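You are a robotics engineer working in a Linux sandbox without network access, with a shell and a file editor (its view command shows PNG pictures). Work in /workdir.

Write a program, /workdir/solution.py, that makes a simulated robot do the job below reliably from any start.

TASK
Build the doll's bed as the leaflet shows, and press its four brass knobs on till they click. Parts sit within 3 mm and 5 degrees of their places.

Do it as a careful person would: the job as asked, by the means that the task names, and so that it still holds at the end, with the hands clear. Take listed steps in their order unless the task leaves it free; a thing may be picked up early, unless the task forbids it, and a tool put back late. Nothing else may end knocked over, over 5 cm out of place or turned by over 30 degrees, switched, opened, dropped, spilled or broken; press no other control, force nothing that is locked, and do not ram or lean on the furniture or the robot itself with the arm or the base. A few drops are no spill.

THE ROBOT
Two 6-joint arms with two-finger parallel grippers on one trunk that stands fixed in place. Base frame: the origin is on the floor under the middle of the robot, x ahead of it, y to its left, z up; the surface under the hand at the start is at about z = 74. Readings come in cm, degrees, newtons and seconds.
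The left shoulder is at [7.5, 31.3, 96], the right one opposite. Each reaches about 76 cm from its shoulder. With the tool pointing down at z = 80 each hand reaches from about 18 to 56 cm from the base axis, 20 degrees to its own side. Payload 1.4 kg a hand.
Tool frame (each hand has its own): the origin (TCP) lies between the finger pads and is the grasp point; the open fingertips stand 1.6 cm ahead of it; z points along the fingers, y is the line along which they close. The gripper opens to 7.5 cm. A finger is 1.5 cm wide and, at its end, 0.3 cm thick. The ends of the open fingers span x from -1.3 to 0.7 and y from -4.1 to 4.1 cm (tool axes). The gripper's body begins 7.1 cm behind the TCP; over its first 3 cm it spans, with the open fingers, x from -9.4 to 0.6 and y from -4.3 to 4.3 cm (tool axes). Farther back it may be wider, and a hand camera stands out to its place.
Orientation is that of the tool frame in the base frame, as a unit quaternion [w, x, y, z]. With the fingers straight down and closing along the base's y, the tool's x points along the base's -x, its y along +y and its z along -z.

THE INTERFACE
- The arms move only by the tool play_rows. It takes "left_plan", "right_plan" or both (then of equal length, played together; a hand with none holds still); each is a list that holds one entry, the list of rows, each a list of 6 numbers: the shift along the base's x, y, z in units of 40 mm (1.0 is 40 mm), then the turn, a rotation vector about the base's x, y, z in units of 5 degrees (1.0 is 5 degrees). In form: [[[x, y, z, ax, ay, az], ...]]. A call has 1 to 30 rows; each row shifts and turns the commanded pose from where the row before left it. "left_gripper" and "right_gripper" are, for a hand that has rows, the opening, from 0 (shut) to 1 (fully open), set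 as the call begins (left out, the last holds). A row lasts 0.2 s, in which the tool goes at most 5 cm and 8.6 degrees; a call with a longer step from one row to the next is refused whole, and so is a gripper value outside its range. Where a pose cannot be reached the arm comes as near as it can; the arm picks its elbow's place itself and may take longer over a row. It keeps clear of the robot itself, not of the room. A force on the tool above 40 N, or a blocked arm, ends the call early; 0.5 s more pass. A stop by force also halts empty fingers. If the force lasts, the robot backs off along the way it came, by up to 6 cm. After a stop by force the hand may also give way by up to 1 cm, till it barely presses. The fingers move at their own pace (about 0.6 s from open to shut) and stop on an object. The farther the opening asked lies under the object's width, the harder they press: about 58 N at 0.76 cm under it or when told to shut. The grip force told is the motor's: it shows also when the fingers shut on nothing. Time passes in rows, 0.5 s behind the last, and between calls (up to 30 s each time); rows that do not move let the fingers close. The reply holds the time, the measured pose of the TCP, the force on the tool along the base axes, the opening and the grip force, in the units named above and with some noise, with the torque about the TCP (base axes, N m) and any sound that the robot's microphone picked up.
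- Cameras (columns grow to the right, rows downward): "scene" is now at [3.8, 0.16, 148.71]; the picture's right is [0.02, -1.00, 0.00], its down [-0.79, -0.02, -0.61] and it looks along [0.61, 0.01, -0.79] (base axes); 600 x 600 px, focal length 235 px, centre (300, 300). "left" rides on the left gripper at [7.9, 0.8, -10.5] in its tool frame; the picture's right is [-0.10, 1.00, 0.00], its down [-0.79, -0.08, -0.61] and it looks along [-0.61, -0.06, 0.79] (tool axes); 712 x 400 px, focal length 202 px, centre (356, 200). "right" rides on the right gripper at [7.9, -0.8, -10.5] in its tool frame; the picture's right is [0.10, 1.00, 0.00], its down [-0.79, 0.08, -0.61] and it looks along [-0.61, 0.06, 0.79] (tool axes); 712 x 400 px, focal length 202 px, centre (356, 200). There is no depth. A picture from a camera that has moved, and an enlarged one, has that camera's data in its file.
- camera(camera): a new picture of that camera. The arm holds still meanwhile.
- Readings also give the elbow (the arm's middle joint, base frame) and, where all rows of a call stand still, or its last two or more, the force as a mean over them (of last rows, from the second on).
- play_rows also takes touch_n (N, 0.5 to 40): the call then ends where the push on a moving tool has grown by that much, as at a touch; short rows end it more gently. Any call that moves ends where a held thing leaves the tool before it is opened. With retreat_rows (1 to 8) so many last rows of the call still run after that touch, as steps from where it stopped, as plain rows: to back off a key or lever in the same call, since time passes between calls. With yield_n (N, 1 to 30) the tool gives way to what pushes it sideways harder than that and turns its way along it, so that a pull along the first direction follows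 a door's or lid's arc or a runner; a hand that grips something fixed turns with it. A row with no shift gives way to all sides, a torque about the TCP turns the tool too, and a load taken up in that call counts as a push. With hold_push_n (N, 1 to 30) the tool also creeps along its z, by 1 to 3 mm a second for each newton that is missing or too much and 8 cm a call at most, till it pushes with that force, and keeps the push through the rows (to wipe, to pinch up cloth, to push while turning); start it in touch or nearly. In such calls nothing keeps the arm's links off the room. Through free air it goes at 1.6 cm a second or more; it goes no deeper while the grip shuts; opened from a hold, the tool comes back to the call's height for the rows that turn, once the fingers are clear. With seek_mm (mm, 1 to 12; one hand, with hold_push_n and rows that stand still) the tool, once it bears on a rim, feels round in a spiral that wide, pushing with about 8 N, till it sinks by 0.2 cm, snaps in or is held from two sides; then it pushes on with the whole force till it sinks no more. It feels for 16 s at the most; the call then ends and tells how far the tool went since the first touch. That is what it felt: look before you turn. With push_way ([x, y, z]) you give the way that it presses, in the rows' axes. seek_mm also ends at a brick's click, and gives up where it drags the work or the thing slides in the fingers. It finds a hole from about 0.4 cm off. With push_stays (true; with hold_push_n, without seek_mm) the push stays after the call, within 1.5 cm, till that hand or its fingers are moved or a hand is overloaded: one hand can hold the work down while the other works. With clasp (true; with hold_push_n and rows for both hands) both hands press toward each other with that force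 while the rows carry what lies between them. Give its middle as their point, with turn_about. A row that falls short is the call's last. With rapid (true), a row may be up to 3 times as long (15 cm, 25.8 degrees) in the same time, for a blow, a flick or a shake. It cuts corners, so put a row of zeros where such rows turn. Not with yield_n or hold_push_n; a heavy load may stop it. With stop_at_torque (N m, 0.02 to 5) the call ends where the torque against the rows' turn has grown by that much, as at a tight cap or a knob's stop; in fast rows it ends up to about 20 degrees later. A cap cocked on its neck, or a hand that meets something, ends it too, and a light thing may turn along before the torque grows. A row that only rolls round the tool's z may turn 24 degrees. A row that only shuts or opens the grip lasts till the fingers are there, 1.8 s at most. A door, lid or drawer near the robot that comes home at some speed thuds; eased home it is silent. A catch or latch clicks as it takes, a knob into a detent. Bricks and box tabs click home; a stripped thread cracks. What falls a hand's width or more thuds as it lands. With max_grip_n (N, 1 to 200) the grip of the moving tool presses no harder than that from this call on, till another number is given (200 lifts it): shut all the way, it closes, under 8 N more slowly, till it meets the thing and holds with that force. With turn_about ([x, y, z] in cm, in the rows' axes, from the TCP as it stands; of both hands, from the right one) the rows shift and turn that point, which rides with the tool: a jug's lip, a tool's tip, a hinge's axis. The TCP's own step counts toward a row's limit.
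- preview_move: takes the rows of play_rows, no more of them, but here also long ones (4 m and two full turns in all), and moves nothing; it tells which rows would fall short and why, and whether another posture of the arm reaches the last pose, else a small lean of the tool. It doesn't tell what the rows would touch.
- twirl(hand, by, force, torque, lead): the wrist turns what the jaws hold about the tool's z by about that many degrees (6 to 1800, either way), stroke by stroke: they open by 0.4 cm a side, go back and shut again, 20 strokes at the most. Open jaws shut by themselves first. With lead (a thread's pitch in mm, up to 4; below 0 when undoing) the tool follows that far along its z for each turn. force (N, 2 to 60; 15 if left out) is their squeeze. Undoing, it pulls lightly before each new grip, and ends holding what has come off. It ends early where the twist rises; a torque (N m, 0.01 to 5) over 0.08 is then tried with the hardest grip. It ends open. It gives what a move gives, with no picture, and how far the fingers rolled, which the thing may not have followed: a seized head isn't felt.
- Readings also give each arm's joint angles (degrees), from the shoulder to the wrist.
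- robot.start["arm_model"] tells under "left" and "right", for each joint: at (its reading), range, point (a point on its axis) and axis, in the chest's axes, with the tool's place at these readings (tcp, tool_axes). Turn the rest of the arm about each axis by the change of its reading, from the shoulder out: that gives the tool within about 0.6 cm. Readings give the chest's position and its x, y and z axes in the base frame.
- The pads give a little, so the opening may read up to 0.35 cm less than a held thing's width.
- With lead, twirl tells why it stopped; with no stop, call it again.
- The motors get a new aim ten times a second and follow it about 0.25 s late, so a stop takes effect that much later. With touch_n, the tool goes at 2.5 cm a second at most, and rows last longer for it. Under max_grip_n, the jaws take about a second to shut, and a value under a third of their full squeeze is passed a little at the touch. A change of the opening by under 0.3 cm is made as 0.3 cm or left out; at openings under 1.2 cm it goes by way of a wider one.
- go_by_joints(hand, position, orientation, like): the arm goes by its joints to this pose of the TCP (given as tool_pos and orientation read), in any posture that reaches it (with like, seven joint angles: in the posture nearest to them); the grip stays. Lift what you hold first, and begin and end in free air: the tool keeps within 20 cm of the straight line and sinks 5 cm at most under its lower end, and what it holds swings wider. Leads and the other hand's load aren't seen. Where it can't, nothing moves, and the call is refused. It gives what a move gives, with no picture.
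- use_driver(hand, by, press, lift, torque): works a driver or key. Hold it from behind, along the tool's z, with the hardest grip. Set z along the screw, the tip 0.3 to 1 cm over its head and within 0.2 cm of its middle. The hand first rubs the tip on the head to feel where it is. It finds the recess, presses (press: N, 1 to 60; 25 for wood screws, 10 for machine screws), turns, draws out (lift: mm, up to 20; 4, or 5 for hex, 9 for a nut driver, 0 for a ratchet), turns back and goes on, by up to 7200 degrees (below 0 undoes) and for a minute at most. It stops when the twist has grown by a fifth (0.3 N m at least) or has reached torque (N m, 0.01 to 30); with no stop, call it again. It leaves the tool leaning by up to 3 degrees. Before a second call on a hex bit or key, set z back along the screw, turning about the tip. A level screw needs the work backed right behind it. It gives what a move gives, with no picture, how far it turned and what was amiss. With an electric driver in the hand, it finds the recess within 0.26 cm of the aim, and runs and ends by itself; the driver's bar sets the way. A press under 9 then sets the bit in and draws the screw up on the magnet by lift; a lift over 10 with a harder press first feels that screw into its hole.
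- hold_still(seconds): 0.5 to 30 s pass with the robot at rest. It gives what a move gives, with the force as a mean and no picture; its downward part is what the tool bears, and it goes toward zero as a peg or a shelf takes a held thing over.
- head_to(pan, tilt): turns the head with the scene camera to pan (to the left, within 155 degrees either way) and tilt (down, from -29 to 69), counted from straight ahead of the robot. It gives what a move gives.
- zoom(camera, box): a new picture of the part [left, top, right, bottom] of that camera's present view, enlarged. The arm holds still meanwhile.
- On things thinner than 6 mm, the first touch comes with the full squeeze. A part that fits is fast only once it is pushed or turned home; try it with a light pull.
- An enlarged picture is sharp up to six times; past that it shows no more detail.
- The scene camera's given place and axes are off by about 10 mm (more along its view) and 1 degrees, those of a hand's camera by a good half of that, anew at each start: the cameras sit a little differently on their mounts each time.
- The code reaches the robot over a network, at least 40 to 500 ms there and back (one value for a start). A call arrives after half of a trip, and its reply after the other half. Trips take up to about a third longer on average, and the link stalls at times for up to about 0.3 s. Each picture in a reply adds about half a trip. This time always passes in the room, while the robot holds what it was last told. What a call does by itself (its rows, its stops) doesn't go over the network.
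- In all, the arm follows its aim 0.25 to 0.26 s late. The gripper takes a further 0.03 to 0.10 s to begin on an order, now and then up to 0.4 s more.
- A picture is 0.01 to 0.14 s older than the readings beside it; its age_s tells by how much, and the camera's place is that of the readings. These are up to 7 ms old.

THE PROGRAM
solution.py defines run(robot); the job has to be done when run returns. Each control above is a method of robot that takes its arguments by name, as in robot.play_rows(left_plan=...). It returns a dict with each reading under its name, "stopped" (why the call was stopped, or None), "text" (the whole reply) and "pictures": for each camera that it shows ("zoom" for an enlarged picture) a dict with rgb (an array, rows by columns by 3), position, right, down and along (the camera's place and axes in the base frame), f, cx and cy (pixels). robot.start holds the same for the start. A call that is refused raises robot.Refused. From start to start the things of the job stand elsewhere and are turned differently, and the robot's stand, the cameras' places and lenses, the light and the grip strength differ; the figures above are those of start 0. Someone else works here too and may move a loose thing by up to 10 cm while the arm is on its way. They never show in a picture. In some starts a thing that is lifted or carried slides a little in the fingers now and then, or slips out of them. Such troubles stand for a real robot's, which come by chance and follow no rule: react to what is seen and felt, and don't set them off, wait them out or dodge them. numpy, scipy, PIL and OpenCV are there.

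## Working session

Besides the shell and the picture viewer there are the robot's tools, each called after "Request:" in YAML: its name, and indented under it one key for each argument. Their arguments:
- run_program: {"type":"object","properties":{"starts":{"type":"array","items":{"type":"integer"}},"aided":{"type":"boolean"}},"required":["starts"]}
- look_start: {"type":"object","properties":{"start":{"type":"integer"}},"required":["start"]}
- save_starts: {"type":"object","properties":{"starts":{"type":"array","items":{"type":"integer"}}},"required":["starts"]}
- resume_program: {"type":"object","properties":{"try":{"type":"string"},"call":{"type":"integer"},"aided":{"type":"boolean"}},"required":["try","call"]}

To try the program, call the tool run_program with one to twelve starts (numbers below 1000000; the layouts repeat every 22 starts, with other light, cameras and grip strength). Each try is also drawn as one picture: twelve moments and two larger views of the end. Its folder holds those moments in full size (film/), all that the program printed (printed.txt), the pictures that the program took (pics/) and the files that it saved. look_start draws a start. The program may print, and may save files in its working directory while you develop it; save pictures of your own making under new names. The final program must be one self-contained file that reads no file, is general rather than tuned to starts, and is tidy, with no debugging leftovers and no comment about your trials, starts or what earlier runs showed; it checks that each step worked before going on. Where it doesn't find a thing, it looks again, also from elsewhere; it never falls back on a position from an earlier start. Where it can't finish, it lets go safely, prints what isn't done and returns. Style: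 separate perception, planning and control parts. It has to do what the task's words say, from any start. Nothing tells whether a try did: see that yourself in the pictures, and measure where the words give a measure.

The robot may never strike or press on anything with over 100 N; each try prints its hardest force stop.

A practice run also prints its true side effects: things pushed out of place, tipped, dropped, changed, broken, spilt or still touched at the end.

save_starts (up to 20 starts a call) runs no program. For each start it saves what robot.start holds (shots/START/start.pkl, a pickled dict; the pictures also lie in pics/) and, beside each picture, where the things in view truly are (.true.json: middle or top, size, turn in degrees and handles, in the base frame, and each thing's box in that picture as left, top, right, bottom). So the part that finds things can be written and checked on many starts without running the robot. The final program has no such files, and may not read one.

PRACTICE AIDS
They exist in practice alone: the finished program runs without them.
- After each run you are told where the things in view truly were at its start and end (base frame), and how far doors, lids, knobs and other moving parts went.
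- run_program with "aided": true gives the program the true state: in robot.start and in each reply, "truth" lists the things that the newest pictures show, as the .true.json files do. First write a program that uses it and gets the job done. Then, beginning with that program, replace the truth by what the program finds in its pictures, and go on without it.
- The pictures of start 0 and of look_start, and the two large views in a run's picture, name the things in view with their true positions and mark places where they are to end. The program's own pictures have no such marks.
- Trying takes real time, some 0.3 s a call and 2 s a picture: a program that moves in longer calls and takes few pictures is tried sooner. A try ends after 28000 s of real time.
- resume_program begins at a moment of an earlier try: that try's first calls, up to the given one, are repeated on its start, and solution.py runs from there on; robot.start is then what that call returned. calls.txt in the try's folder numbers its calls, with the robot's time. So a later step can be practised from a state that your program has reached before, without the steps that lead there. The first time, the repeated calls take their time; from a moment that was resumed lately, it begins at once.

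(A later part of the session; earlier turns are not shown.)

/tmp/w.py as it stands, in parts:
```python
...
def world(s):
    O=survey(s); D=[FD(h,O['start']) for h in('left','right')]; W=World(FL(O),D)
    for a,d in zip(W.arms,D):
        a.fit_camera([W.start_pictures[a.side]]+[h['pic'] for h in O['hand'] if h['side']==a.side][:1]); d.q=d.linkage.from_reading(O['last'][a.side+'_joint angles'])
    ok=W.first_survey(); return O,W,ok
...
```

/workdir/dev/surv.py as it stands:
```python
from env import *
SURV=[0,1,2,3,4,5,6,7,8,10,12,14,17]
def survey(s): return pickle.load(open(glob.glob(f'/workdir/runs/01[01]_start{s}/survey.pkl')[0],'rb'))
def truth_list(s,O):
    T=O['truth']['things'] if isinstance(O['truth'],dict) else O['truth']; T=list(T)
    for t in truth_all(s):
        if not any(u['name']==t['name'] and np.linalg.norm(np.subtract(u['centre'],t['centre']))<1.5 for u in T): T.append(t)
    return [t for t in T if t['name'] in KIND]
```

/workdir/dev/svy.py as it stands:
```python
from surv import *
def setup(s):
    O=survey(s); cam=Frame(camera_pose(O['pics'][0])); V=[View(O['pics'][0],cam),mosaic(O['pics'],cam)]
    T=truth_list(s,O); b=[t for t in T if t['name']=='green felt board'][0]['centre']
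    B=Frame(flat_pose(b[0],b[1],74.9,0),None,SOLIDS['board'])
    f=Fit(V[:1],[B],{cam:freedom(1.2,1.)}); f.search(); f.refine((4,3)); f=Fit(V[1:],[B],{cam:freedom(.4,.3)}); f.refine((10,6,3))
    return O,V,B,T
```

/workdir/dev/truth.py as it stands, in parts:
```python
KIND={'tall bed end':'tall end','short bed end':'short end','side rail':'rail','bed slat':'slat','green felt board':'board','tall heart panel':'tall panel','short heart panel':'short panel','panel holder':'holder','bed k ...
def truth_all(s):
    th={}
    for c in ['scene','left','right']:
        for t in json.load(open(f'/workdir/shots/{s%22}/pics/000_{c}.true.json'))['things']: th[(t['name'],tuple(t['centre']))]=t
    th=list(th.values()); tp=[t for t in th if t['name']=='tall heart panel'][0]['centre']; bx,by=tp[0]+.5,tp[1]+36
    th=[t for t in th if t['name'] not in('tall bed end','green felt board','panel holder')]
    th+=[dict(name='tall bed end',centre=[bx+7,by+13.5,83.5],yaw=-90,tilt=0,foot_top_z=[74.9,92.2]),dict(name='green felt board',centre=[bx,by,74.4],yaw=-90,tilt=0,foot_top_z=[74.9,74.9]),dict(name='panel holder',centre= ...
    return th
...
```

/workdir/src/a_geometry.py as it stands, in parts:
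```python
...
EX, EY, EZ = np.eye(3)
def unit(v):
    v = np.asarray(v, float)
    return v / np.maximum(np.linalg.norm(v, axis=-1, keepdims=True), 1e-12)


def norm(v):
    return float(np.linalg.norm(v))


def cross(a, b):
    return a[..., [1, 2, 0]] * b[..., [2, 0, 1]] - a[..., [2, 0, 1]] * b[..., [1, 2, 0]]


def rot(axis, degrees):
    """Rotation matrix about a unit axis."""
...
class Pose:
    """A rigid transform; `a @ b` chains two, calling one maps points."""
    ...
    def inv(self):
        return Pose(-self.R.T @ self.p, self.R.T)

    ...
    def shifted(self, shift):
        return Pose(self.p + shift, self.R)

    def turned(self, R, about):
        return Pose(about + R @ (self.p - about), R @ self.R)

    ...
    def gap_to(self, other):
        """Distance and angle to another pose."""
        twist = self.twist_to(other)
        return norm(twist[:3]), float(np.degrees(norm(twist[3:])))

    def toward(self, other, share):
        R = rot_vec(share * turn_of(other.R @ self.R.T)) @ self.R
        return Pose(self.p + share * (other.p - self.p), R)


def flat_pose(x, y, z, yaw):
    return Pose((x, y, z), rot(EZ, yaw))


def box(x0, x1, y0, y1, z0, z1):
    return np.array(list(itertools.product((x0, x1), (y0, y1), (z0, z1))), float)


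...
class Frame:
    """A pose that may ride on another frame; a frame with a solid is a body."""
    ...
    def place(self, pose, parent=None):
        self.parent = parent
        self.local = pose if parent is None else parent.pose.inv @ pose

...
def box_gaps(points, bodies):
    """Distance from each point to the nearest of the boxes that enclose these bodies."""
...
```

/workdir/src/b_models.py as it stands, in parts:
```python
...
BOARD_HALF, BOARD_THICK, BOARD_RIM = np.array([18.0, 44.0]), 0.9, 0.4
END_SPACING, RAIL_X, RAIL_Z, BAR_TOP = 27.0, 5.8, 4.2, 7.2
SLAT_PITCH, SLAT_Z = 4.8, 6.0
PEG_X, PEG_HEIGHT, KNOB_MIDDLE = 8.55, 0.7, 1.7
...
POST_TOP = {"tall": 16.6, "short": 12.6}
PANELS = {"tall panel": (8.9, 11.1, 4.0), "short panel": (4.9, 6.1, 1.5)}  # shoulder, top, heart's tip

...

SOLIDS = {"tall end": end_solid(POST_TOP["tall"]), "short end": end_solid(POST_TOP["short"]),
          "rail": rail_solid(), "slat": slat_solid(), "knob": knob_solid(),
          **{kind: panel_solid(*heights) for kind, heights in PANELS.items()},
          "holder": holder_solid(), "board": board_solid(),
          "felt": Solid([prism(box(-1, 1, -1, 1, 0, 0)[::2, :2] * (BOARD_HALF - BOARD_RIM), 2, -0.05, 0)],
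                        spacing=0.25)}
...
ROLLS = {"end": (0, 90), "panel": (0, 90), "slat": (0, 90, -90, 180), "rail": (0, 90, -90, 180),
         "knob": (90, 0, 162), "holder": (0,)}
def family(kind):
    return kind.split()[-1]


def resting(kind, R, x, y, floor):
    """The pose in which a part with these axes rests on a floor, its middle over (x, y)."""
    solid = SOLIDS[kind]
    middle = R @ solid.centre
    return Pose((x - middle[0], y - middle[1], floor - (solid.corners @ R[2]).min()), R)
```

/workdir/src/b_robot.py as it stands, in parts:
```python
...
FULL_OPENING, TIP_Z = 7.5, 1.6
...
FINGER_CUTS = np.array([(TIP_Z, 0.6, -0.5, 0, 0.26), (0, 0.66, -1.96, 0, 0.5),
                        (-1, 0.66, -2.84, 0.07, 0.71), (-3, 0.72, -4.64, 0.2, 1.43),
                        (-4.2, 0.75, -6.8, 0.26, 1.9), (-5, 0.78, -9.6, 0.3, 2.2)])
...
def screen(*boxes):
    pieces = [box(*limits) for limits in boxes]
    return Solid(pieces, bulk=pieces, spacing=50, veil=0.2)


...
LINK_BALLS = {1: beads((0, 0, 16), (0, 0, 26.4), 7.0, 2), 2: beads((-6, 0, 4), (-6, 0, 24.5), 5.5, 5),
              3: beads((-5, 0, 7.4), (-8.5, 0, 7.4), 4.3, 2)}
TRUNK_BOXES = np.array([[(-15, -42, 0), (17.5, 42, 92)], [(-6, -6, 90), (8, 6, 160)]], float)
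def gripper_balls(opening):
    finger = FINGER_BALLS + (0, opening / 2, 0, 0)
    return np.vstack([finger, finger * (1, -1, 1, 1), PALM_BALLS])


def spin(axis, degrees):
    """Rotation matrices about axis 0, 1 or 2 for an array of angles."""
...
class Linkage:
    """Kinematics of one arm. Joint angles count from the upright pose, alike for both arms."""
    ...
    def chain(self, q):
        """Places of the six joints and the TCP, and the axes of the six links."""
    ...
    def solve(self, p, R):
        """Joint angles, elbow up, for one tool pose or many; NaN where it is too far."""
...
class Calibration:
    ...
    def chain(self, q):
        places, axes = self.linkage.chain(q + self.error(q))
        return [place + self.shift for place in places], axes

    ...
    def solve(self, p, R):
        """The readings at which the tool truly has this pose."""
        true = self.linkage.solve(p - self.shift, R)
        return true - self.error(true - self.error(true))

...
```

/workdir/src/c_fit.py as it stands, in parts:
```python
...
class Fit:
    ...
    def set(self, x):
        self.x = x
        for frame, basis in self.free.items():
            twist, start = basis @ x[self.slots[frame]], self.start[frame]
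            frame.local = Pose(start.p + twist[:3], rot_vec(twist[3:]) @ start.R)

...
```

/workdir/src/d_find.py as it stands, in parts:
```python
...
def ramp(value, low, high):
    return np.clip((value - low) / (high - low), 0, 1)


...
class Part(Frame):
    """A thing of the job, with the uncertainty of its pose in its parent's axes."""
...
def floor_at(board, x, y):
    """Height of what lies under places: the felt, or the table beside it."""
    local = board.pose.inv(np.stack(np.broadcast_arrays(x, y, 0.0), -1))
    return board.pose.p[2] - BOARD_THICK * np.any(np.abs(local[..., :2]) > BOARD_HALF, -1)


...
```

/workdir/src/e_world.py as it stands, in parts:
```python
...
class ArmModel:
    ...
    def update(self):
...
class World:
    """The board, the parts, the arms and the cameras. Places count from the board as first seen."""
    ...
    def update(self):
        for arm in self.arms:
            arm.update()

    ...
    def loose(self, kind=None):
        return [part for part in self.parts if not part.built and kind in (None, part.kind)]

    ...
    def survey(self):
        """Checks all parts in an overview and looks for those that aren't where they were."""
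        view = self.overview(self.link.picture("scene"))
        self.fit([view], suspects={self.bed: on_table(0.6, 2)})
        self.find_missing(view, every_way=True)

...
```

```bash
cd /workdir; git init -q 2>/dev/null; git mv -k src/f_drive.py src/h_drive.py 2>/dev/null || true; [ -f src/f_drive.py ] && mv src/f_drive.py src/h_drive.py
cat > src/f_grasps.py <<'E'


# ======================================================================================
# Planning: grasps, and the places of the parts in the bed
# ======================================================================================

class Grasp:
    """The tool's pose in a part's frame, and the part's width between the fingers."""

    def __init__(self, local, width, cost):
        self.local, self.width, self.cost = local, width, cost


def leaning(lean, yaw=0):
    """Tool axes that point down; a lean above zero lowers the camera's side."""
    return rot(EZ, yaw) @ rot(EY, 180 - lean)


def pinch(point, R, pad=(-0.3, 0, 0.5)):
    """The tool pose that brings a spot between the pads to a point."""
    return Pose(point - R @ pad, R)


def bar_grasps(section, alongs, leans, foot, reach):
    """Grasps from above on a bar along x; the fingers end `foot` over its underside."""
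    y0, y1, z0 = section
    for along, lean in itertools.product(alongs, leans):
        tool = pinch(np.array([along, (y0 + y1) / 2, 0]), leaning(lean), (-0.2, 0, 0.9))
        z, front, back = FINGER_CUTS[:3, :3].T
        lowest = tool(np.c_[np.r_[front, back], np.zeros(6), np.r_[z, z]])[:, 2].min()
        yield Grasp(tool.shifted(EZ * (z0 + foot - lowest)), y1 - y0, (lean / 45) ** 2 + (along / reach) ** 2)


def nearest_roll(kind, pose):
    return max(ROLLS[family(kind)], key=lambda roll: pose.R[2] @ rot(EX, roll)[2])


def grasps_of(kind, roll=0):
    """The grasps on a part; for slats and rails, those from the side that lies on top."""
    solid, leans = SOLIDS[kind], (-30, -15, 0, 15, 30, 42)
    if kind in ("slat", "rail"):
        lying = Pose(R=rot(EX, roll))
        corners = lying(solid.corners)
        section = corners[:, 1].min(), corners[:, 1].max(), corners[:, 2].min()
        alongs = (0, -2, 2, -3.6, 3.6) if kind == "slat" else (0, -2.4, 2.4, -5, 5, -7.2, 7.2)
        foot = 0.8 if np.ptp(corners[:, 2]) > 2.5 else 0.35
        return [Grasp(lying.inv @ grasp.local, grasp.width, grasp.cost)
                for grasp in bar_grasps(section, alongs, leans, foot, solid.high[0] * 0.5)]
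    if kind == "knob":
        return [Grasp(pinch(np.zeros(3), leaning(lean), (-0.1, 0, 1.0)), 2.2, 0.3 * (lean / 90) ** 2)
                for lean in range(-180, 180, 15)]
    if family(kind) == "panel":
        shoulder, top, _ = PANELS[kind]
        return [Grasp(pinch(np.array([x, 0, shoulder + (top - shoulder) * np.sqrt(1 - (x / 6.6) ** 2) - 1.0]),
                            leaning(lean)), 0.6, (lean / 60) ** 2 + (x / 6) ** 2)
                for x in (0, -2, 2, -4, 4) for lean in (-45, -30, -15, 0, 15, 30, 45, 60, 75)]
    post = np.array([8.5, 0, POST_TOP[kind.split()[0]] - 1.4])
    return [*bar_grasps((-0.6, 0.6, 3.2), (0, 2.5), leans, 1.4, 6),
            *(Grasp(pinch(post, leaning(lean, yaw)), 2.2, 1 + (lean / 45) ** 2)
              for yaw in (0, 90, 180, 270) for lean in (-60, -45, -30, -15, 0, 15, 30, 45, 60))]


def pressing_grasps():
    """Deep grasps on an upright knob; at a slight lean the push goes through the wrist."""
    return [Grasp(pinch(np.zeros(3), leaning(lean), (-0.3, 0, 0.5)), 2.2, ((lean - 10) / 10) ** 2)
            for lean in (0, 5, 10, 15, 20, 27)]


def symmetries(kind):
    """Turns under which a part looks the same, each with a cost."""
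    return [(Pose(R=rot(EZ, yaw)), 0.0) for yaw in range(0, 360, 15 if kind == "knob" else 180)]


def slants(kind, roll):
    """Symmetries, and for slats and rails slanted grasps, in which they roll square when gripped."""
    turns = symmetries(kind)
    if kind in ("slat", "rail"):
        up = rot(EX, roll)[2]
        flips = [Pose(SOLIDS[kind].centre) @ Pose(R=rot(up, yaw)) @ Pose(-SOLIDS[kind].centre) for yaw in (0, 180)]
        turns = [(Pose(up * abs(slant) * 0.012) @ Pose().turned(rot(EX, slant), SOLIDS[kind].centre) @ flip,
                  abs(slant) / 6) for flip in flips[:1 + (roll % 180 == 0)] for slant in (0, -10, 10, -20, 20)]
    return turns


def nearest_twin(kind, pose, to):
    """The pose among a part's symmetric ones that is turned least from another."""
    if kind == "knob":
        swing = cross(to.R[:, 2], pose.R[:, 2])
        angle = np.degrees(np.arctan2(norm(swing), to.R[:, 2] @ pose.R[:, 2]))
        return Pose(pose.p, rot(unit(swing), angle) @ to.R)
    return min((pose @ turn for turn, _ in symmetries(kind)), key=lambda twin: twin.gap_to(to)[1])


def spanning(a, b):
    """The level pose midway between two points, with x from the first to the second."""
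    return flat_pose(*(a + b) / 2, np.degrees(np.arctan2(b[1] - a[1], b[0] - a[0])))


class Slot:
    """One place in the bed; its pose follows from the parts that carry it."""

    def __init__(self, name, kind, supports, rule):
        self.name, self.kind, self.supports, self.rule = name, kind, supports, rule
        self.part = None

    @property
    def pose(self):
        return self.rule(*(s.pose if s.part is None else s.part.pose for s in self.supports))


def bed_slots(site):
    """The slots in the leaflet's order, for a bed about a site whose y points to the tall end."""
    def on(pose, *point):
        return pose @ Pose(point)

    tall = Slot("tall end", "tall end", [], lambda: on(site, 0, END_SPACING / 2, 0))
    short = Slot("short end", "short end", [tall], lambda end: on(end, 0, -END_SPACING, 0))
    ends = {"tall": tall, "short": short}
    rails = [Slot(f"{side} rail", "rail", [short, tall],
                  lambda a, b, x=x: spanning(a((x, 0, RAIL_Z)), b((x, 0, RAIL_Z))))
             for side, x in (("far", RAIL_X), ("near", -RAIL_X))]
    slats = [Slot(f"slat {k + 3}", "slat", rails[::-1],
                  lambda a, b, x=k * SLAT_PITCH: spanning(a((x, 0, SLAT_Z - RAIL_Z)), b((x, 0, SLAT_Z - RAIL_Z))))
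             for k in (0, -1, 1, -2, 2)]
    panels = [Slot(f"{name} panel", f"{name} panel", [end], lambda end: on(end, 0, 0, BAR_TOP))
              for name, end in ends.items()]
    knobs = [Slot(f"{side} knob of the {name} end", "knob", [end],
                  lambda end, x=x, z=POST_TOP[name] + KNOB_MIDDLE: on(end, x, 0, z))
             for side, x in (("far", PEG_X), ("near", -PEG_X)) for name, end in ends.items()]
    return [tall, short] + rails + slats + panels + knobs


# Height over its seat at which a part enters its joint, and over which it comes clear of the bed.
ENTRY = {"tall end": 0.0, "short end": 0.0, "rail": 1.5, "slat": 1.2, "knob": PEG_HEIGHT,
         "tall panel": POST_TOP["tall"] - BAR_TOP, "short panel": POST_TOP["short"] - BAR_TOP}
HOVER = {kind: height + (3.2 if kind == "rail" else 2.2) for kind, height in ENTRY.items()}
E
cat > src/g_plan.py <<'E'


# ======================================================================================
# Planning: reach, clearance, routes and the order of moves
# ======================================================================================

class Carry:
    """One pick and put: the tool's pose at the pick, and the part's pose when let go."""

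    def __init__(self, part, arm, grasp, pick, release, cost):
        self.part, self.arm, self.grasp, self.pick, self.release = part, arm, grasp, pick, release
        self.cost, self.settled = cost, None


def stacked(poses):
    return np.array([pose.p for pose in poses]), np.array([pose.R for pose in poses])


def chained(a, b):
    """Each pose of one stack chained with each of another."""
    return (a[0][..., None, :] + np.einsum("...ij,nj->...ni", a[1], b[0]), a[1][..., None, :, :] @ b[1])


class Planner:
    LIFT = 5.5
    PLAY = 0.55
    JOINT_MARGIN = np.array([4, 4, 15, 4, 4, 4])
    TRANSIT_GAP = 2.2

    def __init__(self, world):
        self.world = world
        behind = BOARD_HALF[0] + 2
        keep_out = screen((behind, 70, -25, 25, -1, 8), (behind + 2, 70, -25, 25, -1, 27),
                          (behind + 2, 70, -80, 80, -1, 4), (-60, 70, -100, -70, -1, 100))
        self.fixtures = [Frame(Pose(), world.board, keep_out),
                         Frame(Pose(), None, screen(*(np.transpose(b).ravel() for b in TRUNK_BOXES)))]
        self.slots = []

    def obstacles(self, *without):
        return [thing for thing in self.world.things if thing not in without] + self.fixtures

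    def ghosts(self, slots=None):
        """The parts that the bed still lacks, as bodies in their places."""
        return [Frame(slot.pose, None, SOLIDS[slot.kind]) for slot in slots or self.slots if slot.part is None]

    def _gaps(self, centres, radii, obstacles):
        """Least distance of each set of balls from the obstacles and from what they stand on."""
        flat = centres.reshape(-1, 3)
        low, high = flat.min(0), flat.max(0)
        near = [body for body in obstacles if norm(np.clip(middle := body.pose(body.solid.centre), low, high) - middle)
                < body.solid.radius + 10]
        floor = np.minimum(centres[..., 2] - self.world.board.pose.p[2] + BOARD_THICK,
                           box_gaps(centres, [self.world.board]))
        return (np.minimum(box_gaps(centres, near), floor + 0.15) - radii).min(-1)

    def clearance(self, arm, q, opening, obstacles, load=None):
        """Least gap of the arm at these readings; its bulkier parts count as larger than they are."""
        places, axes = arm.calibration.chain(q)
        hand = gripper_balls(opening)
        hand[:, 3] += 0.5 * (hand[:, 2] < -4.5)
        if load is not None:
            hand = np.vstack([hand, np.c_[load.local(load.solid.balls[:, :3]), load.solid.balls[:, 3]]])
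        sets = [(places[-1], axes[-1], hand)] + [(places[k], axes[k], balls + (0, 0, 0, 1))
                                                 for k, balls in LINK_BALLS.items()]
        centres = np.concatenate([p[..., None, :] + balls[:, :3] @ np.swapaxes(R, -1, -2) for p, R, balls in sets], -2)
        return self._gaps(centres, np.concatenate([balls[:, 3] for *_, balls in sets]), obstacles)

    def _strain(self, arm, q):
        room = np.minimum(q - arm.linkage.low, arm.linkage.high - q) - self.JOINT_MARGIN
        room = np.nan_to_num(room, nan=-1).min(-1)
        return np.where(room > 0, ramp(room, 14, 0), np.inf)

    def rate(self, arm, p, R, opening, rise, obstacles=None):
        """Cost of coming down by `rise` to each tool pose; without obstacles, a quick estimate."""
        cost = np.full(p.shape[:-1], np.inf)
        corners = box(-0.5, 0.6, -opening / 2, opening / 2, TIP_Z, TIP_Z)[::2]
        corners = np.vstack([corners, box(-9.8, 0.6, -4.9, 4.9, -5.4, -5.4)[::2], (12, 0, -10.5)])
        lowest = p[..., 2] + (R[..., 2, :] @ corners.T).min(-1)
        pick = (lowest > floor_at(self.world.board, p[..., 0], p[..., 1]) - 0.9 * (obstacles is not None)) & (R[..., 2, 2] < 0.3)
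        p, R = p[pick], R[pick]
        qs = [arm.calibration.solve(p + EZ * rise * share, R) for share in (0, 1)]
        own = np.maximum(*(self._strain(arm, q) for q in qs))
        own += ramp(np.linalg.norm(p - arm.linkage.base, axis=1), 40, 70)
        within = np.isfinite(own)
        if obstacles is not None and within.any():
            low, high = (q[within] for q in qs)
            gap = self.clearance(arm, np.array([low, (2 * low + high) / 3, high]), opening, obstacles).min(0)
            own[within] += np.where(gap > 0.2, 2 * ramp(gap, 0.55, 0.2), np.inf)
        cost[pick] = own
        return cost

    def options(self, arm, grasps, poses, turns, rise, obstacles=None):
        """For each pose of a part and each grasp: the least cost, and the turn that gives it."""
        p, R = chained(chained(stacked(poses), stacked([turn for turn, _ in turns])),
                       stacked([grasp.local for grasp in grasps]))
        widths = np.array([grasp.width for grasp in grasps])
        cost = np.zeros(p.shape[:-1])
        for width in set(widths):
            same = widths == width
            cost[..., same] = self.rate(arm, p[:, :, same], R[:, :, same], width + 2 * self.PLAY, rise, obstacles)
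        cost += np.array([extra for _, extra in turns])[:, None]
        return cost.min(1), cost.argmin(1)

    def _picks(self, part, arm, grasps, obstacles):
        turns = slants(part.kind, nearest_roll(part.kind, part.pose))
        cost, turn = self.options(arm, grasps, [part.pose], turns, self.LIFT, obstacles)
        tools = [part.pose @ turns[k][0] @ grasp.local for k, grasp in zip(turn[0], grasps)]
        return cost[0] + [grasp.cost for grasp in grasps], tools

    def carry(self, part, pose, rise, grasps=None, arms=None, ghosts=(), exact=True):
        """The cheapest way of taking a part to a pose in one grip, or None."""
        grasps = grasps or grasps_of(part.kind, nearest_roll(part.kind, part.pose))
        turns, best = symmetries(part.kind), None
        for arm in arms or self.world.arms:
            cost, tools = self._picks(part, arm, grasps, self.obstacles() + list(ghosts) if exact else None)
            usable = np.flatnonzero(np.isfinite(cost))
            if len(usable):
                put, turn = self.options(arm, [grasps[g] for g in usable], [pose], turns, rise,
                                         self.obstacles(part) if exact else None)
                k = np.argmin(total := cost[usable] + put[0])
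                if total[k] < (best.cost if best else np.inf):
                    best = Carry(part, arm, grasps[usable[k]], tools[usable[k]], pose @ turns[turn[0, k]][0], total[k])
        return best

    def footprint(self):
        """The room that the bed takes up on the felt."""
        middle = self.slots[0].pose.toward(self.slots[1].pose, 0.5)
        return Frame(middle, None, screen((-9.6, 9.6, -16.1, 16.1, 0, 7.5)))

    def _spots(self, part, count=240):
        """Free places on the felt, each as the pose of letting go, the pose after, and a cost."""
        random, board, solid = np.random.default_rng(0), self.world.board.pose, part.solid
        roll = nearest_roll(part.kind, part.pose)
        if part.kind == "knob":
            rolls = [(90, 90)]
        elif part.family == "end" or roll == 0:
            rolls = [(0, 0)]
        else:
            rolls = [(roll - 58 * np.sign(roll), roll - 90 * np.sign(roll)), (roll, roll)]
        tries = 40 * count if part.kind == "rail" else 8 * count
        middles = board(np.c_[random.uniform(-1, 1, (tries, 2)) * (BOARD_HALF - 2), np.zeros(tries)])
        yaws = random.uniform(0, 360, tries)
        lying = resting(part.kind, rot(EX, rolls[0][1]), 0, 0, 0)
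        balls = middles[:, None] + lying(solid.balls[:, :3]) @ np.swapaxes(spin(2, yaws), 1, 2)
        inside = np.all(np.abs(board.inv(balls)[..., :2]) < BOARD_HALF - 2, (1, 2))
        gaps = np.zeros(tries)
        gaps[inside] = (box_gaps(balls[inside], self.obstacles(part) + [self.footprint()]) - solid.balls[:, 3]).min(1)
        spots = []
        for k in np.flatnonzero(gaps > (3.5 if rolls[0][0] != rolls[0][1] else 2.2))[:count]:
            poses = [resting(part.kind, rot(EZ, yaws[k]) @ rot(EX, angle), *middles[k]) for angle in rolls[k % len(rolls)]]
            spots.append((*poses, ramp(gaps[k], 6, 2)))
        return spots

    def park(self, part, slot):
        """A carry to a free place from which the part goes best to its slot, or None."""
        spots, turns = self._spots(part), symmetries(part.kind)
        if not spots or part.family == "panel":
            return None
        release, settled, crowding = zip(*spots)
        now, later = grasps_of(part.kind, nearest_roll(part.kind, part.pose)), grasps_of(part.kind)
        there, onward, ahead = np.full((2, len(spots)), np.inf), np.full((2, len(spots)), np.inf), {}
        earlier = self.ghosts(self.slots[:self.slots.index(slot)]) if slot is not self.slots[0] else []
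        fixed = [thing for thing in self.obstacles() if getattr(thing, "built", True)] + earlier
        for k, arm in enumerate(self.world.arms):
            picks = self._picks(part, arm, now, self.obstacles())[0]
            puts = self.options(arm, later, [slot.pose], turns, HOVER[part.kind], fixed)[0][0]
            puts = puts + [grasp.cost for grasp in later]
            for legs, grasps, poses, cost in ((there, now, release, picks), (onward, later, settled, puts)):
                usable = [g for g in np.argsort(cost)[:12] if np.isfinite(cost[g])]
                if usable:
                    legs[k] = (self.options(arm, [grasps[g] for g in usable], poses, turns, self.LIFT)[0]
                               + cost[usable]).min(1)
            ahead[arm] = [grasp for grasp, cost in zip(later, puts) if np.isfinite(cost)]
        detour = 12 + np.array([norm(pose.p[:2] - (self.world.board.pose.p[0] - 10, 0)) / 5
                                + abs(nearest_roll(part.kind, pose)) / 30 for pose in settled])
        cost, found = there.min(0) + np.minimum(onward.min(0), detour) + crowding, []
        for k in np.argsort(cost)[:20]:
            if len(found) == 4 or not np.isfinite(cost[k]):
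                break
            carry = self.carry(part, release[k], self.LIFT, arms=[self.world.arms[there[:, k].argmin()]])
            if carry:
                after, arm = Part(part.kind, settled[k]), self.world.arms[onward[:, k].argmin()]
                around = self.obstacles(part) + earlier + [after]
                again = self._picks(after, arm, ahead[arm], around)[0].min() if ahead[arm] else np.inf
                carry.settled = nearest_twin(part.kind, settled[k], carry.release)
                carry.cost += min(again, detour[k]) + crowding[k]
                found.append(carry)
        return min(found, key=lambda carry: carry.cost, default=None)

    def in_the_way(self, part):
        """Whether a loose part lies in the bed's room, or so near that it couldn't be taken later."""
        balls = part.pose(part.solid.balls[:, :3])
        room = self.footprint()
        if part.family == "end":
            room = Frame(self.slots[0].pose, None, SOLIDS["tall end"])
        gap = (box_gaps(balls, [room]) - part.solid.balls[:, 3]).min()
        if part.kind == "tall end" or gap > 12 or part.family == "end" and gap > 5:
            return False
        if gap < 1.2 or part.family == "end":
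            return True
        before = self.ghosts(self.slots[:max(k for k, slot in enumerate(self.slots) if slot.kind == part.kind)])
        grasps = grasps_of(part.kind, nearest_roll(part.kind, part.pose))
        return all(self._picks(part, arm, grasps, before + self.fixtures)[0].min() > 4 for arm in self.world.arms)

    def choose_site(self):
        """Lays the bed along the board's near edge, where it takes the fewest moves to build."""
        board, ranked = self.world.board.pose, []
        for y in np.arange(-26, 26.1, 2.0):
            self.slots = bed_slots(board @ Pose((10.6 - BOARD_HALF[0], y, 0)))
            if abs(self.slots[0].pose.p[1]) > 40 or abs(self.slots[1].pose.p[1]) > 40:
                continue
            cost, room = 0.0, self.footprint()
            for thing in self.world.things:
                gap = (box_gaps(thing.pose(thing.solid.balls[:, :3]), [room]) - thing.solid.balls[:, 3]).min()
                weight = {"rail": 8, "end": 0, "panel": 100, "holder": 100}.get(thing.family, 4)
                cost += weight * ramp(gap, 4.0 if weight == 100 else 6.0, 1.2)
                slots = [slot for slot in self.slots if slot.kind == thing.kind]
                if slots and thing.kind != "knob":
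                    carry = self.carry(thing, slots[len(slots) // 2 - 1].pose, HOVER[thing.kind], exact=False)
                    cost += min(carry.cost if carry else np.inf, 100 if weight == 100 else weight + 6)
            for slot in self.slots[-4:]:
                cost += min(100, *(self.options(arm, pressing_grasps(), [slot.pose], symmetries("knob"), 3)[0].min()
                                   for arm in self.world.arms))
            ranked.append((cost, self.slots))
        self.slots = min(ranked, key=first)[1]

    def route(self, arm, goal, opening, load=None):
        """Joint waypoints from where the arm is to a goal, clear of everything; or None."""
        others = [body for other in self.world.arms if other is not arm for body in other.bodies]
        obstacles, start = self.obstacles(load) + others, arm.q
        ends = self.clearance(arm, np.array([start, goal]), opening, obstacles, load)
        tools = [arm.calibration.pose(q) for q in (start, goal)]

        def raised(q, tool):
            upward = [arm.calibration.solve(tool.p + EZ * rise, tool.R) for rise in (4, 9, 15, 22)]
            tipped = [q - (0, angle, 0, 0, 0, 0) for angle in (12, 24, 36)]
            return [q] + [node for node in upward + tipped if arm.linkage.room(node) > 3]

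        def shortfall(a, b):
            key = a.tobytes() + b.tobytes()
            if key not in checked:
                qs = np.linspace(a, b, int(np.abs(b - a).max() / 2) + 2)
                places = arm.calibration.chain(qs)[0][-1]
                needed = np.min([gap - 0.15 + 0.2 * np.linalg.norm(places - tool.p, axis=1)
                                 for gap, tool in zip(ends, tools)], 0)
                checked[key] = np.max(np.minimum(needed, self.TRANSIT_GAP)
                                      - self.clearance(arm, qs, opening, obstacles, load))
            return checked[key]

        checked, paths = {}, []
        for a, b in itertools.product(raised(start, tools[0]), raised(goal, tools[1])):
            paths += [[start, a, b, goal], [start, a, rest_joints(arm), b, goal]]
        paths.sort(key=lambda path: np.sum(np.linalg.norm(np.diff(path, axis=0) * (1, 1, 1, .6, .5, .3), axis=1)))
        for allowed in (0.0, 0.7):
            for path in paths:
                legs = [(a, b) for a, b in zip(path, path[1:]) if a is not b]
                if all(shortfall(a, b) <= allowed for a, b in legs):
                    return [b for _, b in legs]
        return None


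def rest_joints(arm):
    """Drawn back and up, so that the scene camera sees the whole board."""
    return np.array([5 * np.sign(arm.linkage.base[1]), -35, 85, 75, 0, 0.0])
E
cat > dev/dry.py <<'E'
import sys; sys.path.insert(0,'/workdir/dev')
from svy import *
class FD:
    def __init__(s,side,st): s.side=side; s.linkage=Linkage(st['arm_model'][side],st['chest position']); s.q=np.array([5*np.sign(s.linkage.base[1]),-35,85,75,0,0.])
    def reading(s,n): return 7.5
class FL:
    def __init__(s,st): s.readings=st
def true_world(s):
    st=pickle.load(open(f'/workdir/shots/{s}/start.pkl','rb')); W=World(FL(st),[FD(h,st) for h in('left','right')])
    T=truth_list(s,survey(s)) if s in SURV else truth_all(s); rng=np.random.default_rng(s)
    for t in T:
        k=KIND.get(t['name']); c=t['centre']
        if k is None: continue
        if k=='board': W.board.local=flat_pose(c[0],c[1],74.9,0); continue
        yaw=t['yaw']+(0 if k in('rail','slat') else 90)
        if k=='knob': R=rot(EZ,t['yaw'])@rot(EX,162 if t['tilt']>120 else 90)
        else: R=rot(EZ,yaw)@rot(EX,90 if t['tilt']>60 else 0)
        p=Part(k,resting(k,R,c[0],c[1],t['foot_top_z'][0] if k!='knob' else c[2]-(1.1 if t['tilt']<120 else 1.4)))
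        if k=='holder': W.holder=p
        else: W.parts.append(p)
    return W
def do(P,c,log,tag):
    W=P.world; a=c.arm
    for o in W.arms:
        if o is not a: o.drive.q=rest_joints(o)
    W.update()
    q=a.calibration.solve(c.pick.p+EZ*P.LIFT,c.pick.R); r1=P.route(a,q,c.grasp.width+1.5); a.drive.q=q; W.update()
    c.part.place(Pose(c.part.pose.p+EZ*P.LIFT,c.part.pose.R)); c.part.parent=a.tool; c.part.local=c.grasp.local.inv
    t=c.release@c.grasp.local; q=a.calibration.solve(t.p+EZ*(HOVER[c.part.kind] if c.settled is None else P.LIFT),t.R); r2=P.route(a,q,c.grasp.width,c.part); a.drive.q=q; W.update()
    c.part.place(c.settled or c.release)
    ln=np.degrees(np.arccos(-t.R[2,2])); lp=np.degrees(np.arccos(-c.pick.R[2,2]))
    log.append(f"{tag}{a.side[0].upper()}{c.cost:.0f}"+(f'<{lp:.0f}/{ln:.0f}>' if VERB else '')+('' if r1 and r2 else '!ROUTE'))
def dry(s):
    W=true_world(s); P=Planner(W); t0=time.time(); P.choose_site(); log=[f'{s} b{W.board.pose.p[:2].round()} n{len(W.parts)} y{P.footprint().pose.p[1]:.0f} {time.time()-t0:.0f}s']; n=0
    for rounds in range(12):
        way=[p for p in W.loose() if P.in_the_way(p)]
        if not way: break
        cs=[c for c in (P.park(p,[sl for sl in P.slots if sl.kind==p.kind][-1]) for p in way[:1]) if c]
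        if not cs: log.append('CANTCLEAR '+way[0].kind); break
        do(P,cs[0],log,'c'+cs[0].part.family[0]); n+=1
    for sl in P.slots:
        for k in range(4):
            L=W.loose(sl.kind)
            if not L: break
            cs=[c for c in (P.carry(p,sl.pose,HOVER[sl.kind]) for p in L) if c]
            if cs:
                c=min(cs,key=lambda c:c.cost); do(P,c,log,c.part.family[0]); n+=1; c.part.local=sl.pose; c.part.built=True; sl.part=c.part
                if sl.kind=='knob' and not P.carry(c.part,sl.pose,3,pressing_grasps()): log.append('NOPRESS')
                break
            cs=[c for c in (P.park(p,sl) for p in L) if c]
            if not cs: log.append('FAIL '+sl.name); break
            do(P,min(cs,key=lambda c:c.cost),log,'p'); n+=1
        else: log.append('LOOP '+sl.name)
    print(' '.join(log),f'= {n} {time.time()-t0:.0f}s'); return W,P
VERB=0
if __name__=='__main__':
    for s in ([int(a) for a in sys.argv[1:]] or range(20)): dry(s)
E
python dev/dry.py 0 1 2 4
```

```text
0 b[49.  0.] n15 y-6 3s ckR2 ckR2 ckR3 eL2 eR2 pL17 pL17 pL17 pL17 LOOP far rail rL2 sL1 sL1 sL2 sL3 FAIL slat 5 pR1 pR0 kR3 kR1 kR1 pR2 kR1 = 21 10s
1 b[54. -5.] n15 y-5 3s ckR1 ckR24 eL2 eR1 FAIL far rail rL3 sL1 sL2 sL1 pL18 pR10 sR1 FAIL slat 5 pR2 pR1 kR3 NOPRESS kR2 kR2 pR2 kR1 = 18 7s
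2 b[54. -5.] n15 y-5 3s ckR3 ckR1 ckR2 ckR2 eL2 eR2 FAIL far rail rL3 sL1 sL2 sL1 pL19 pR11 sR1 sL3 pR2 pR1 pR2 kR2 NOPRESS kR1 pR2 kR1 kR1 = 22 10s
4 b[ 49. -10.] n15 y-10 2s csL2 ckR2 eL2 eR1 rR2!ROUTE rL3 sL1 sL2 sL1 pL2 sR1 sL3 pR1 pR0 pR1 kR2 kR3 pR3 kR2 pR4 kR2 = 21 9s
```

```bash
cd /workdir; cat > /tmp/d.py <<'E'
import sys; sys.path.insert(0,'/workdir/dev')
from dry import *
W=true_world(1); P=Planner(W); P.choose_site(); print(W.arms[0].linkage.low,W.arms[0].linkage.high,W.arms[1].linkage.low,W.arms[1].linkage.high)
def show(i):
    sl=P.slots[i]; G=P.ghosts(P.slots[:i]); print(sl.name,sl.pose.p)
    for a in W.arms:
        rows=[]
        for g in grasps_of(sl.kind):
            for t,_ in symmetries(sl.kind):
                T=sl.pose@t@g.local; q=np.array([a.calibration.solve(T.p+EZ*h,T.R) for h in(0,HOVER[sl.kind])])
                if np.isfinite(P._strain(a,q)).all():
                    rows.append((P.clearance(a,q,g.width+1.1,G).min(),g.local.p[0],np.degrees(np.arcsin(g.local.R[0,2])),T.R[:2,0].round(),q[0].round()))
        for r in sorted(rows,key=lambda r:-r[0])[:5]: print(' ',a.side,'gap %.2f x %.1f lean %.0f'%r[:3],*r[3:])
show(2); show(8)
r=W.loose('rail')
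for p in r:
    print(p.pose.p,p.pose.yaw)
    for a in W.arms:
        G=grasps_of('rail'); c,_=P._picks(p,a,G,P.obstacles()); print(a.side,c.reshape(7,6).round(0).tolist())
E
python /tmp/d.py
```

```text
[-173.  -88.   22.  -88.  -88. -118.] [148. 118. 175.  88.  88. 118.] [-148.  -88.   22.  -88.  -88. -118.] [173. 118. 175.  88.  88. 118.]
far rail [52.4 -5.  79.1]
  left gap -0.50 x -3.2 lean 42 [0. 1.] [-27.  60.  57.  41.  36.  55.]
  left gap -0.98 x -7.8 lean 30 [0. 1.] [-26.  60.  52.  53.  27.  61.]
  left gap -1.08 x -5.8 lean 42 [0. 1.] [-25.  57.  62.  40.  37.  58.]
  left gap -1.98 x -0.8 lean 42 [0. 1.] [-30.  63.  51.  42.  36.  53.]
  left gap -2.54 x -8.0 lean 42 [0. 1.] [-22.  55.  65.  40.  38.  61.]
  right gap 3.32 x -4.7 lean -30 [0. 1.] [ 21.  58.  66.  44. -28. 114.]
  right gap 2.07 x -2.4 lean -15 [0. 1.] [ 22.  59.  57.  58. -14. 113.]
  right gap 1.54 x -7.6 lean 15 [-0. -1.] [ 20.  56.  57.  61. -14. -69.]
  right gap 1.23 x -5.4 lean 15 [-0. -1.] [ 23.  59.  53.  62. -14. -66.]
  right gap 0.82 x -2.1 lean -30 [0. 1.] [ 18.  57.  69.  44. -28. 110.]
slat 5 [46.6  4.6 80.9]
  left gap 1.03 x -2.4 lean 15 [-1.  0.] [-34.  44.  78.  46.  -8. -33.]
  left gap 0.70 x -0.6 lean 30 [-1.  0.] [-36.  37.  93.  25. -17. -32.]
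  left gap 0.70 x 1.2 lean 42 [-1.  0.] [-37.  34. 102.   8. -24. -29.]
  left gap 0.20 x -3.8 lean 0 [-1.  0.] [-32.  55.  59.  66.  -0. -32.]
  left gap -0.15 x 2.8 lean 42 [-1.  0.] [-36.  37.  98.   9. -23. -28.]
  right gap 1.03 x -2.4 lean 15 [-1.  0.] [42. 60. 48. 61. 10. 41.]
  right gap 0.70 x -0.6 lean 30 [-1.  0.] [44. 50. 68. 39. 20. 40.]
  right gap 0.70 x 1.2 lean 42 [-1.  0.] [46. 47. 79. 21. 29. 37.]
  right gap -0.15 x 2.8 lean 42 [-1.  0.] [44. 49. 75. 23. 28. 36.]
  right gap -0.23 x -4.0 lean 15 [-1.  0.] [43. 56. 55. 58. 10. 42.]
[52.5 15.5 74.9] 0.0
left [[inf, inf, 6.0, 3.0, 4.0, inf], [inf, inf, 3.0, 4.0, 4.0, 3.0], [inf, inf, inf, 4.0, 4.0, inf], [inf, inf, 4.0, 4.0, 3.0, 2.0], [inf, inf, inf, 2.0, 4.0, inf], [inf, 5.0, 4.0, 4.0, 2.0, 2.0], [inf, inf, inf, inf, 2.0, inf]]
right [[inf, inf, inf, inf, inf, inf], [inf, inf, inf, inf, inf, inf], [inf, inf, inf, inf, inf, inf], [inf, inf, inf, inf, inf, 5.0], [inf, inf, inf, inf, inf, inf], [inf, inf, inf, inf, 6.0, 4.0], [inf, inf, inf, inf, inf, inf]]
[52.5 20.2 74.9] 0.0
left [[inf, inf, 4.0, 1.0, 1.0, inf], [inf, inf, 0.0, 1.0, 1.0, 2.0], [inf, inf, inf, 1.0, 1.0, inf], [inf, inf, 1.0, 1.0, 1.0, 2.0], [inf, inf, inf, 1.0, 1.0, inf], [inf, 5.0, 1.0, 1.0, 2.0, 2.0], [inf, inf, inf, inf, 2.0, inf]]
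right [[inf, inf, inf, inf, inf, inf], [inf, inf, inf, inf, inf, inf], [inf, inf, inf, inf, inf, inf], [inf, inf, inf, inf, inf, inf], [inf, inf, inf, inf, inf, inf], [inf, inf, inf, inf, inf, inf], [inf, inf, inf, inf, inf, inf]]
```

```bash
cd /workdir; cat > /tmp/d.py <<'E'
import sys; sys.path.insert(0,'/workdir/dev')
from dry import *
for s in range(20):
    T=truth_all(s); g=lambda n:[np.round(t['centre'][:2]).astype(int).tolist() for t in T if t['name']==n]
    print(s,g('green felt board')[0],'rails',g('side rail'),end='; ')
print()
W=true_world(1); P=Planner(W)
for bx in (49,54):
  for y in range(-20,21,5):
    W.board.local=flat_pose(bx,y,74.9,0); P.slots=bed_slots(flat_pose(bx-7.6,y,74.9,0)); out=f'{bx} {y:3d}'
    for i in (2,3,7,8,9,10,11,12):
        sl=P.slots[i]; G=P.ghosts(P.slots[:i])+P.fixtures; gr=pressing_grasps() if sl.kind=='knob' else grasps_of(sl.kind); out+=' | '+sl.name.replace(' knob of the','')[:10]
        for a in W.arms:
            c=P.options(a,gr,[sl.pose],symmetries(sl.kind),HOVER[sl.kind],G)[0][0]; n=np.isfinite(c).sum(); c=(c+[g.cost for g in gr]).min()
            out+=f' {c:3.1f}({n:2d})' if n else '    -   '
    print(out)
E
python /tmp/d.py
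```

```text
0 [49, 0] rails [[48, 20], [48, 25]]; 1 [54, -5] rails [[52, 16], [52, 20]]; 2 [54, -5] rails [[52, 16], [52, 20]]; 3 [54, 5] rails [[52, 26], [52, 30]]; 4 [49, -10] rails [[48, 10], [48, 15]]; 5 [49, 15] rails [[50, 34], [48, 40]]; 6 [49, 5] rails [[60, 50], [48, 30]]; 7 [49, 0] rails [[51, -4], [52, 25]]; 8 [49, -20] rails [[48, -17], [48, 5]]; 9 [54, 5] rails [[52, 26], [52, 30]]; 10 [49, -10] rails [[48, 10], [55, 16]]; 11 [49, 10] rails [[48, 30], [48, 35]]; 12 [54, -5] rails [[52, 16], [52, 20]]; 13 [49, -10] rails [[48, 10], [48, 15]]; 14 [54, 10] rails [[52, 30], [52, 35]]; 15 [49, -10] rails [[48, 10], [52, -13]]; 16 [49, -20] rails [[48, -13], [48, 5]]; 17 [54, 0] rails [[52, 20], [52, 25]]; 18 [54, 5] rails [[52, 26], [52, 30]]; 19 [54, 5] rails [[52, 26], [70, 30]]; 
49 -20 | far rail    -    0.2(16) | near rail    -    0.0(16) | slat 1    -    0.1(10) | slat 5 0.9( 2) 0.5( 3) | tall panel 0.9(10) 0.3(16) | short pane    -    0.1(20) | far tall e    -    1.8( 2) | far short     -    0.1( 6)
49 -15 | far rail    -    0.2(16) | near rail 3.9( 1) 0.0(15) | slat 1    -    0.1(10) | slat 5 0.8( 3) 0.5( 3) | tall panel 0.8(13) 0.6(15) | short pane    -    0.1(20) | far tall e    -    3.6( 1) | far short     -    0.1( 6)
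49 -10 | far rail    -    0.3(15) | near rail 1.9( 2) 0.0(14) | slat 1    -    0.1(10) | slat 5 0.7( 3) 0.6( 3) | tall panel 0.4(15) 0.8(12) | short pane    -    0.1(21) | far tall e 3.3( 1)    -    | far short     -    0.2( 6)
49  -5 | far rail 3.9( 1) 0.6(11) | near rail 1.8( 4) 0.0(13) | slat 1 2.1( 2) 0.1(10) | slat 5 0.6( 3) 0.8( 3) | tall panel 0.3(16) 1.3( 9) | short pane 2.9( 1) 0.1(21) | far tall e 1.4( 2)    -    | far short     -    0.2( 6)
49   0 | far rail 2.3( 2) 0.9( 6) | near rail 1.0( 6) 0.1(12) | slat 1 0.9( 7) 0.2(10) | slat 5 0.5( 3) 0.9( 3) | tall panel 0.2(18) 1.7( 5) | short pane 1.2( 6) 0.1(20) | far tall e 0.7( 3)    -    | far short     -    0.5( 5)
49   5 | far rail 1.8( 4) 1.3( 4) | near rail 0.3( 8) 0.3(10) | slat 1 0.5(10) 0.3(10) | slat 5 0.4( 3) 2.1( 1) | tall panel 0.2(19)    -    | short pane 0.8(10) 0.1(19) | far tall e 0.4( 4)    -    | far short     -    0.7( 3)
49  10 | far rail 1.1( 9) 1.4( 1) | near rail 0.2( 9) 0.8( 7) | slat 1 0.4(10) 0.4(10) | slat 5 0.4( 3)    -    | tall panel 0.2(18)    -    | short pane 0.6(14) 0.2(18) | far tall e 0.4( 4)    -    | far short  4.3( 1) 1.7( 2)
49  15 | far rail 0.5(12)    -    | near rail 0.2( 9) 0.9( 4) | slat 1 0.3(10) 0.5(10) | slat 5 0.4( 3)    -    | tall panel 0.2(18)    -    | short pane 0.3(17) 0.5(15) | far tall e 0.4( 4)    -    | far short  2.3( 2) 3.5( 1)
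49  20 | far rail 0.2(14)    -    | near rail 0.1(13) 1.4( 2) | slat 1 0.2(10) 0.9( 6) | slat 5 0.4( 3)    -    | tall panel 0.2(18)    -    | short pane 0.2(19) 0.6(12) | far tall e 0.4( 4)    -    | far short  1.2( 3)    -   
54 -20 | far rail    -    0.5(16) | near rail    -    0.0(16) | slat 1    -    0.2(10) | slat 5 1.8( 1) 0.6( 3) | tall panel 1.4( 8) 0.5(14) | short pane    -    0.1(19) | far tall e    -       -    | far short     -    0.8( 3)
54 -15 | far rail    -    0.6(16) | near rail    -    0.0(16) | slat 1    -    0.2(10) | slat 5 0.9( 2) 0.7( 3) | tall panel 0.9(11) 0.9(12) | short pane    -    0.1(19) | far tall e    -       -    | far short     -    0.7( 3)
54 -10 | far rail    -    0.9(14) | near rail 3.9( 1) 0.1(15) | slat 1    -    0.2(10) | slat 5 0.8( 3) 0.8( 3) | tall panel 0.8(13) 1.0(10) | short pane    -    0.1(19) | far tall e    -       -    | far short     -    0.9( 3)
54  -5 | far rail    -    1.3( 7) | near rail 1.9( 2) 0.2(12) | slat 1    -    0.3(10) | slat 5 0.7( 3) 0.9( 3) | tall panel 0.4(15) 1.5( 7) | short pane 4.3( 1) 0.1(19) | far tall e 4.0( 1)    -    | far short     -    1.3( 3)
54   0 | far rail    -    1.4( 1) | near rail 1.7( 5) 0.3(11) | slat 1 1.8( 4) 0.3(10) | slat 5 0.6( 3) 1.8( 2) | tall panel 0.4(16) 2.4( 4) | short pane 1.7( 4) 0.2(18) | far tall e 3.3( 1)    -    | far short     -    1.7( 2)
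54   5 | far rail 1.6( 3) 2.4( 1) | near rail 0.9( 6) 0.8( 8) | slat 1 0.9( 7) 0.4(10) | slat 5 0.5( 3)    -    | tall panel 0.3(17) 4.9( 1) | short pane 1.1( 8) 0.3(16) | far tall e 2.0( 2)    -    | far short     -    3.3( 1)
54  10 | far rail 1.0( 9)    -    | near rail 0.3( 8) 0.9( 4) | slat 1 0.5( 9) 0.5( 9) | slat 5 0.5( 3)    -    | tall panel 0.3(16)    -    | short pane 0.7(11) 0.5(15) | far tall e 1.6( 2)    -    | far short     -    4.3( 1)
54  15 | far rail 0.6(12)    -    | near rail 0.2(11) 1.4( 2) | slat 1 0.4(10) 0.9( 6) | slat 5 0.5( 3)    -    | tall panel 0.3(17)    -    | short pane 0.6(14) 0.6(13) | far tall e 1.3( 2)    -    | far short     -       -   
54  20 | far rail 0.3(13)    -    | near rail 0.0(13) 1.9( 1) | slat 1 0.3(10) 1.8( 3) | slat 5 0.4( 3)    -    | tall panel 0.3(17)    -    | short pane 0.4(16) 1.1( 9) | far tall e 1.4( 2)    -    | far short  3.5( 1)    -   
```

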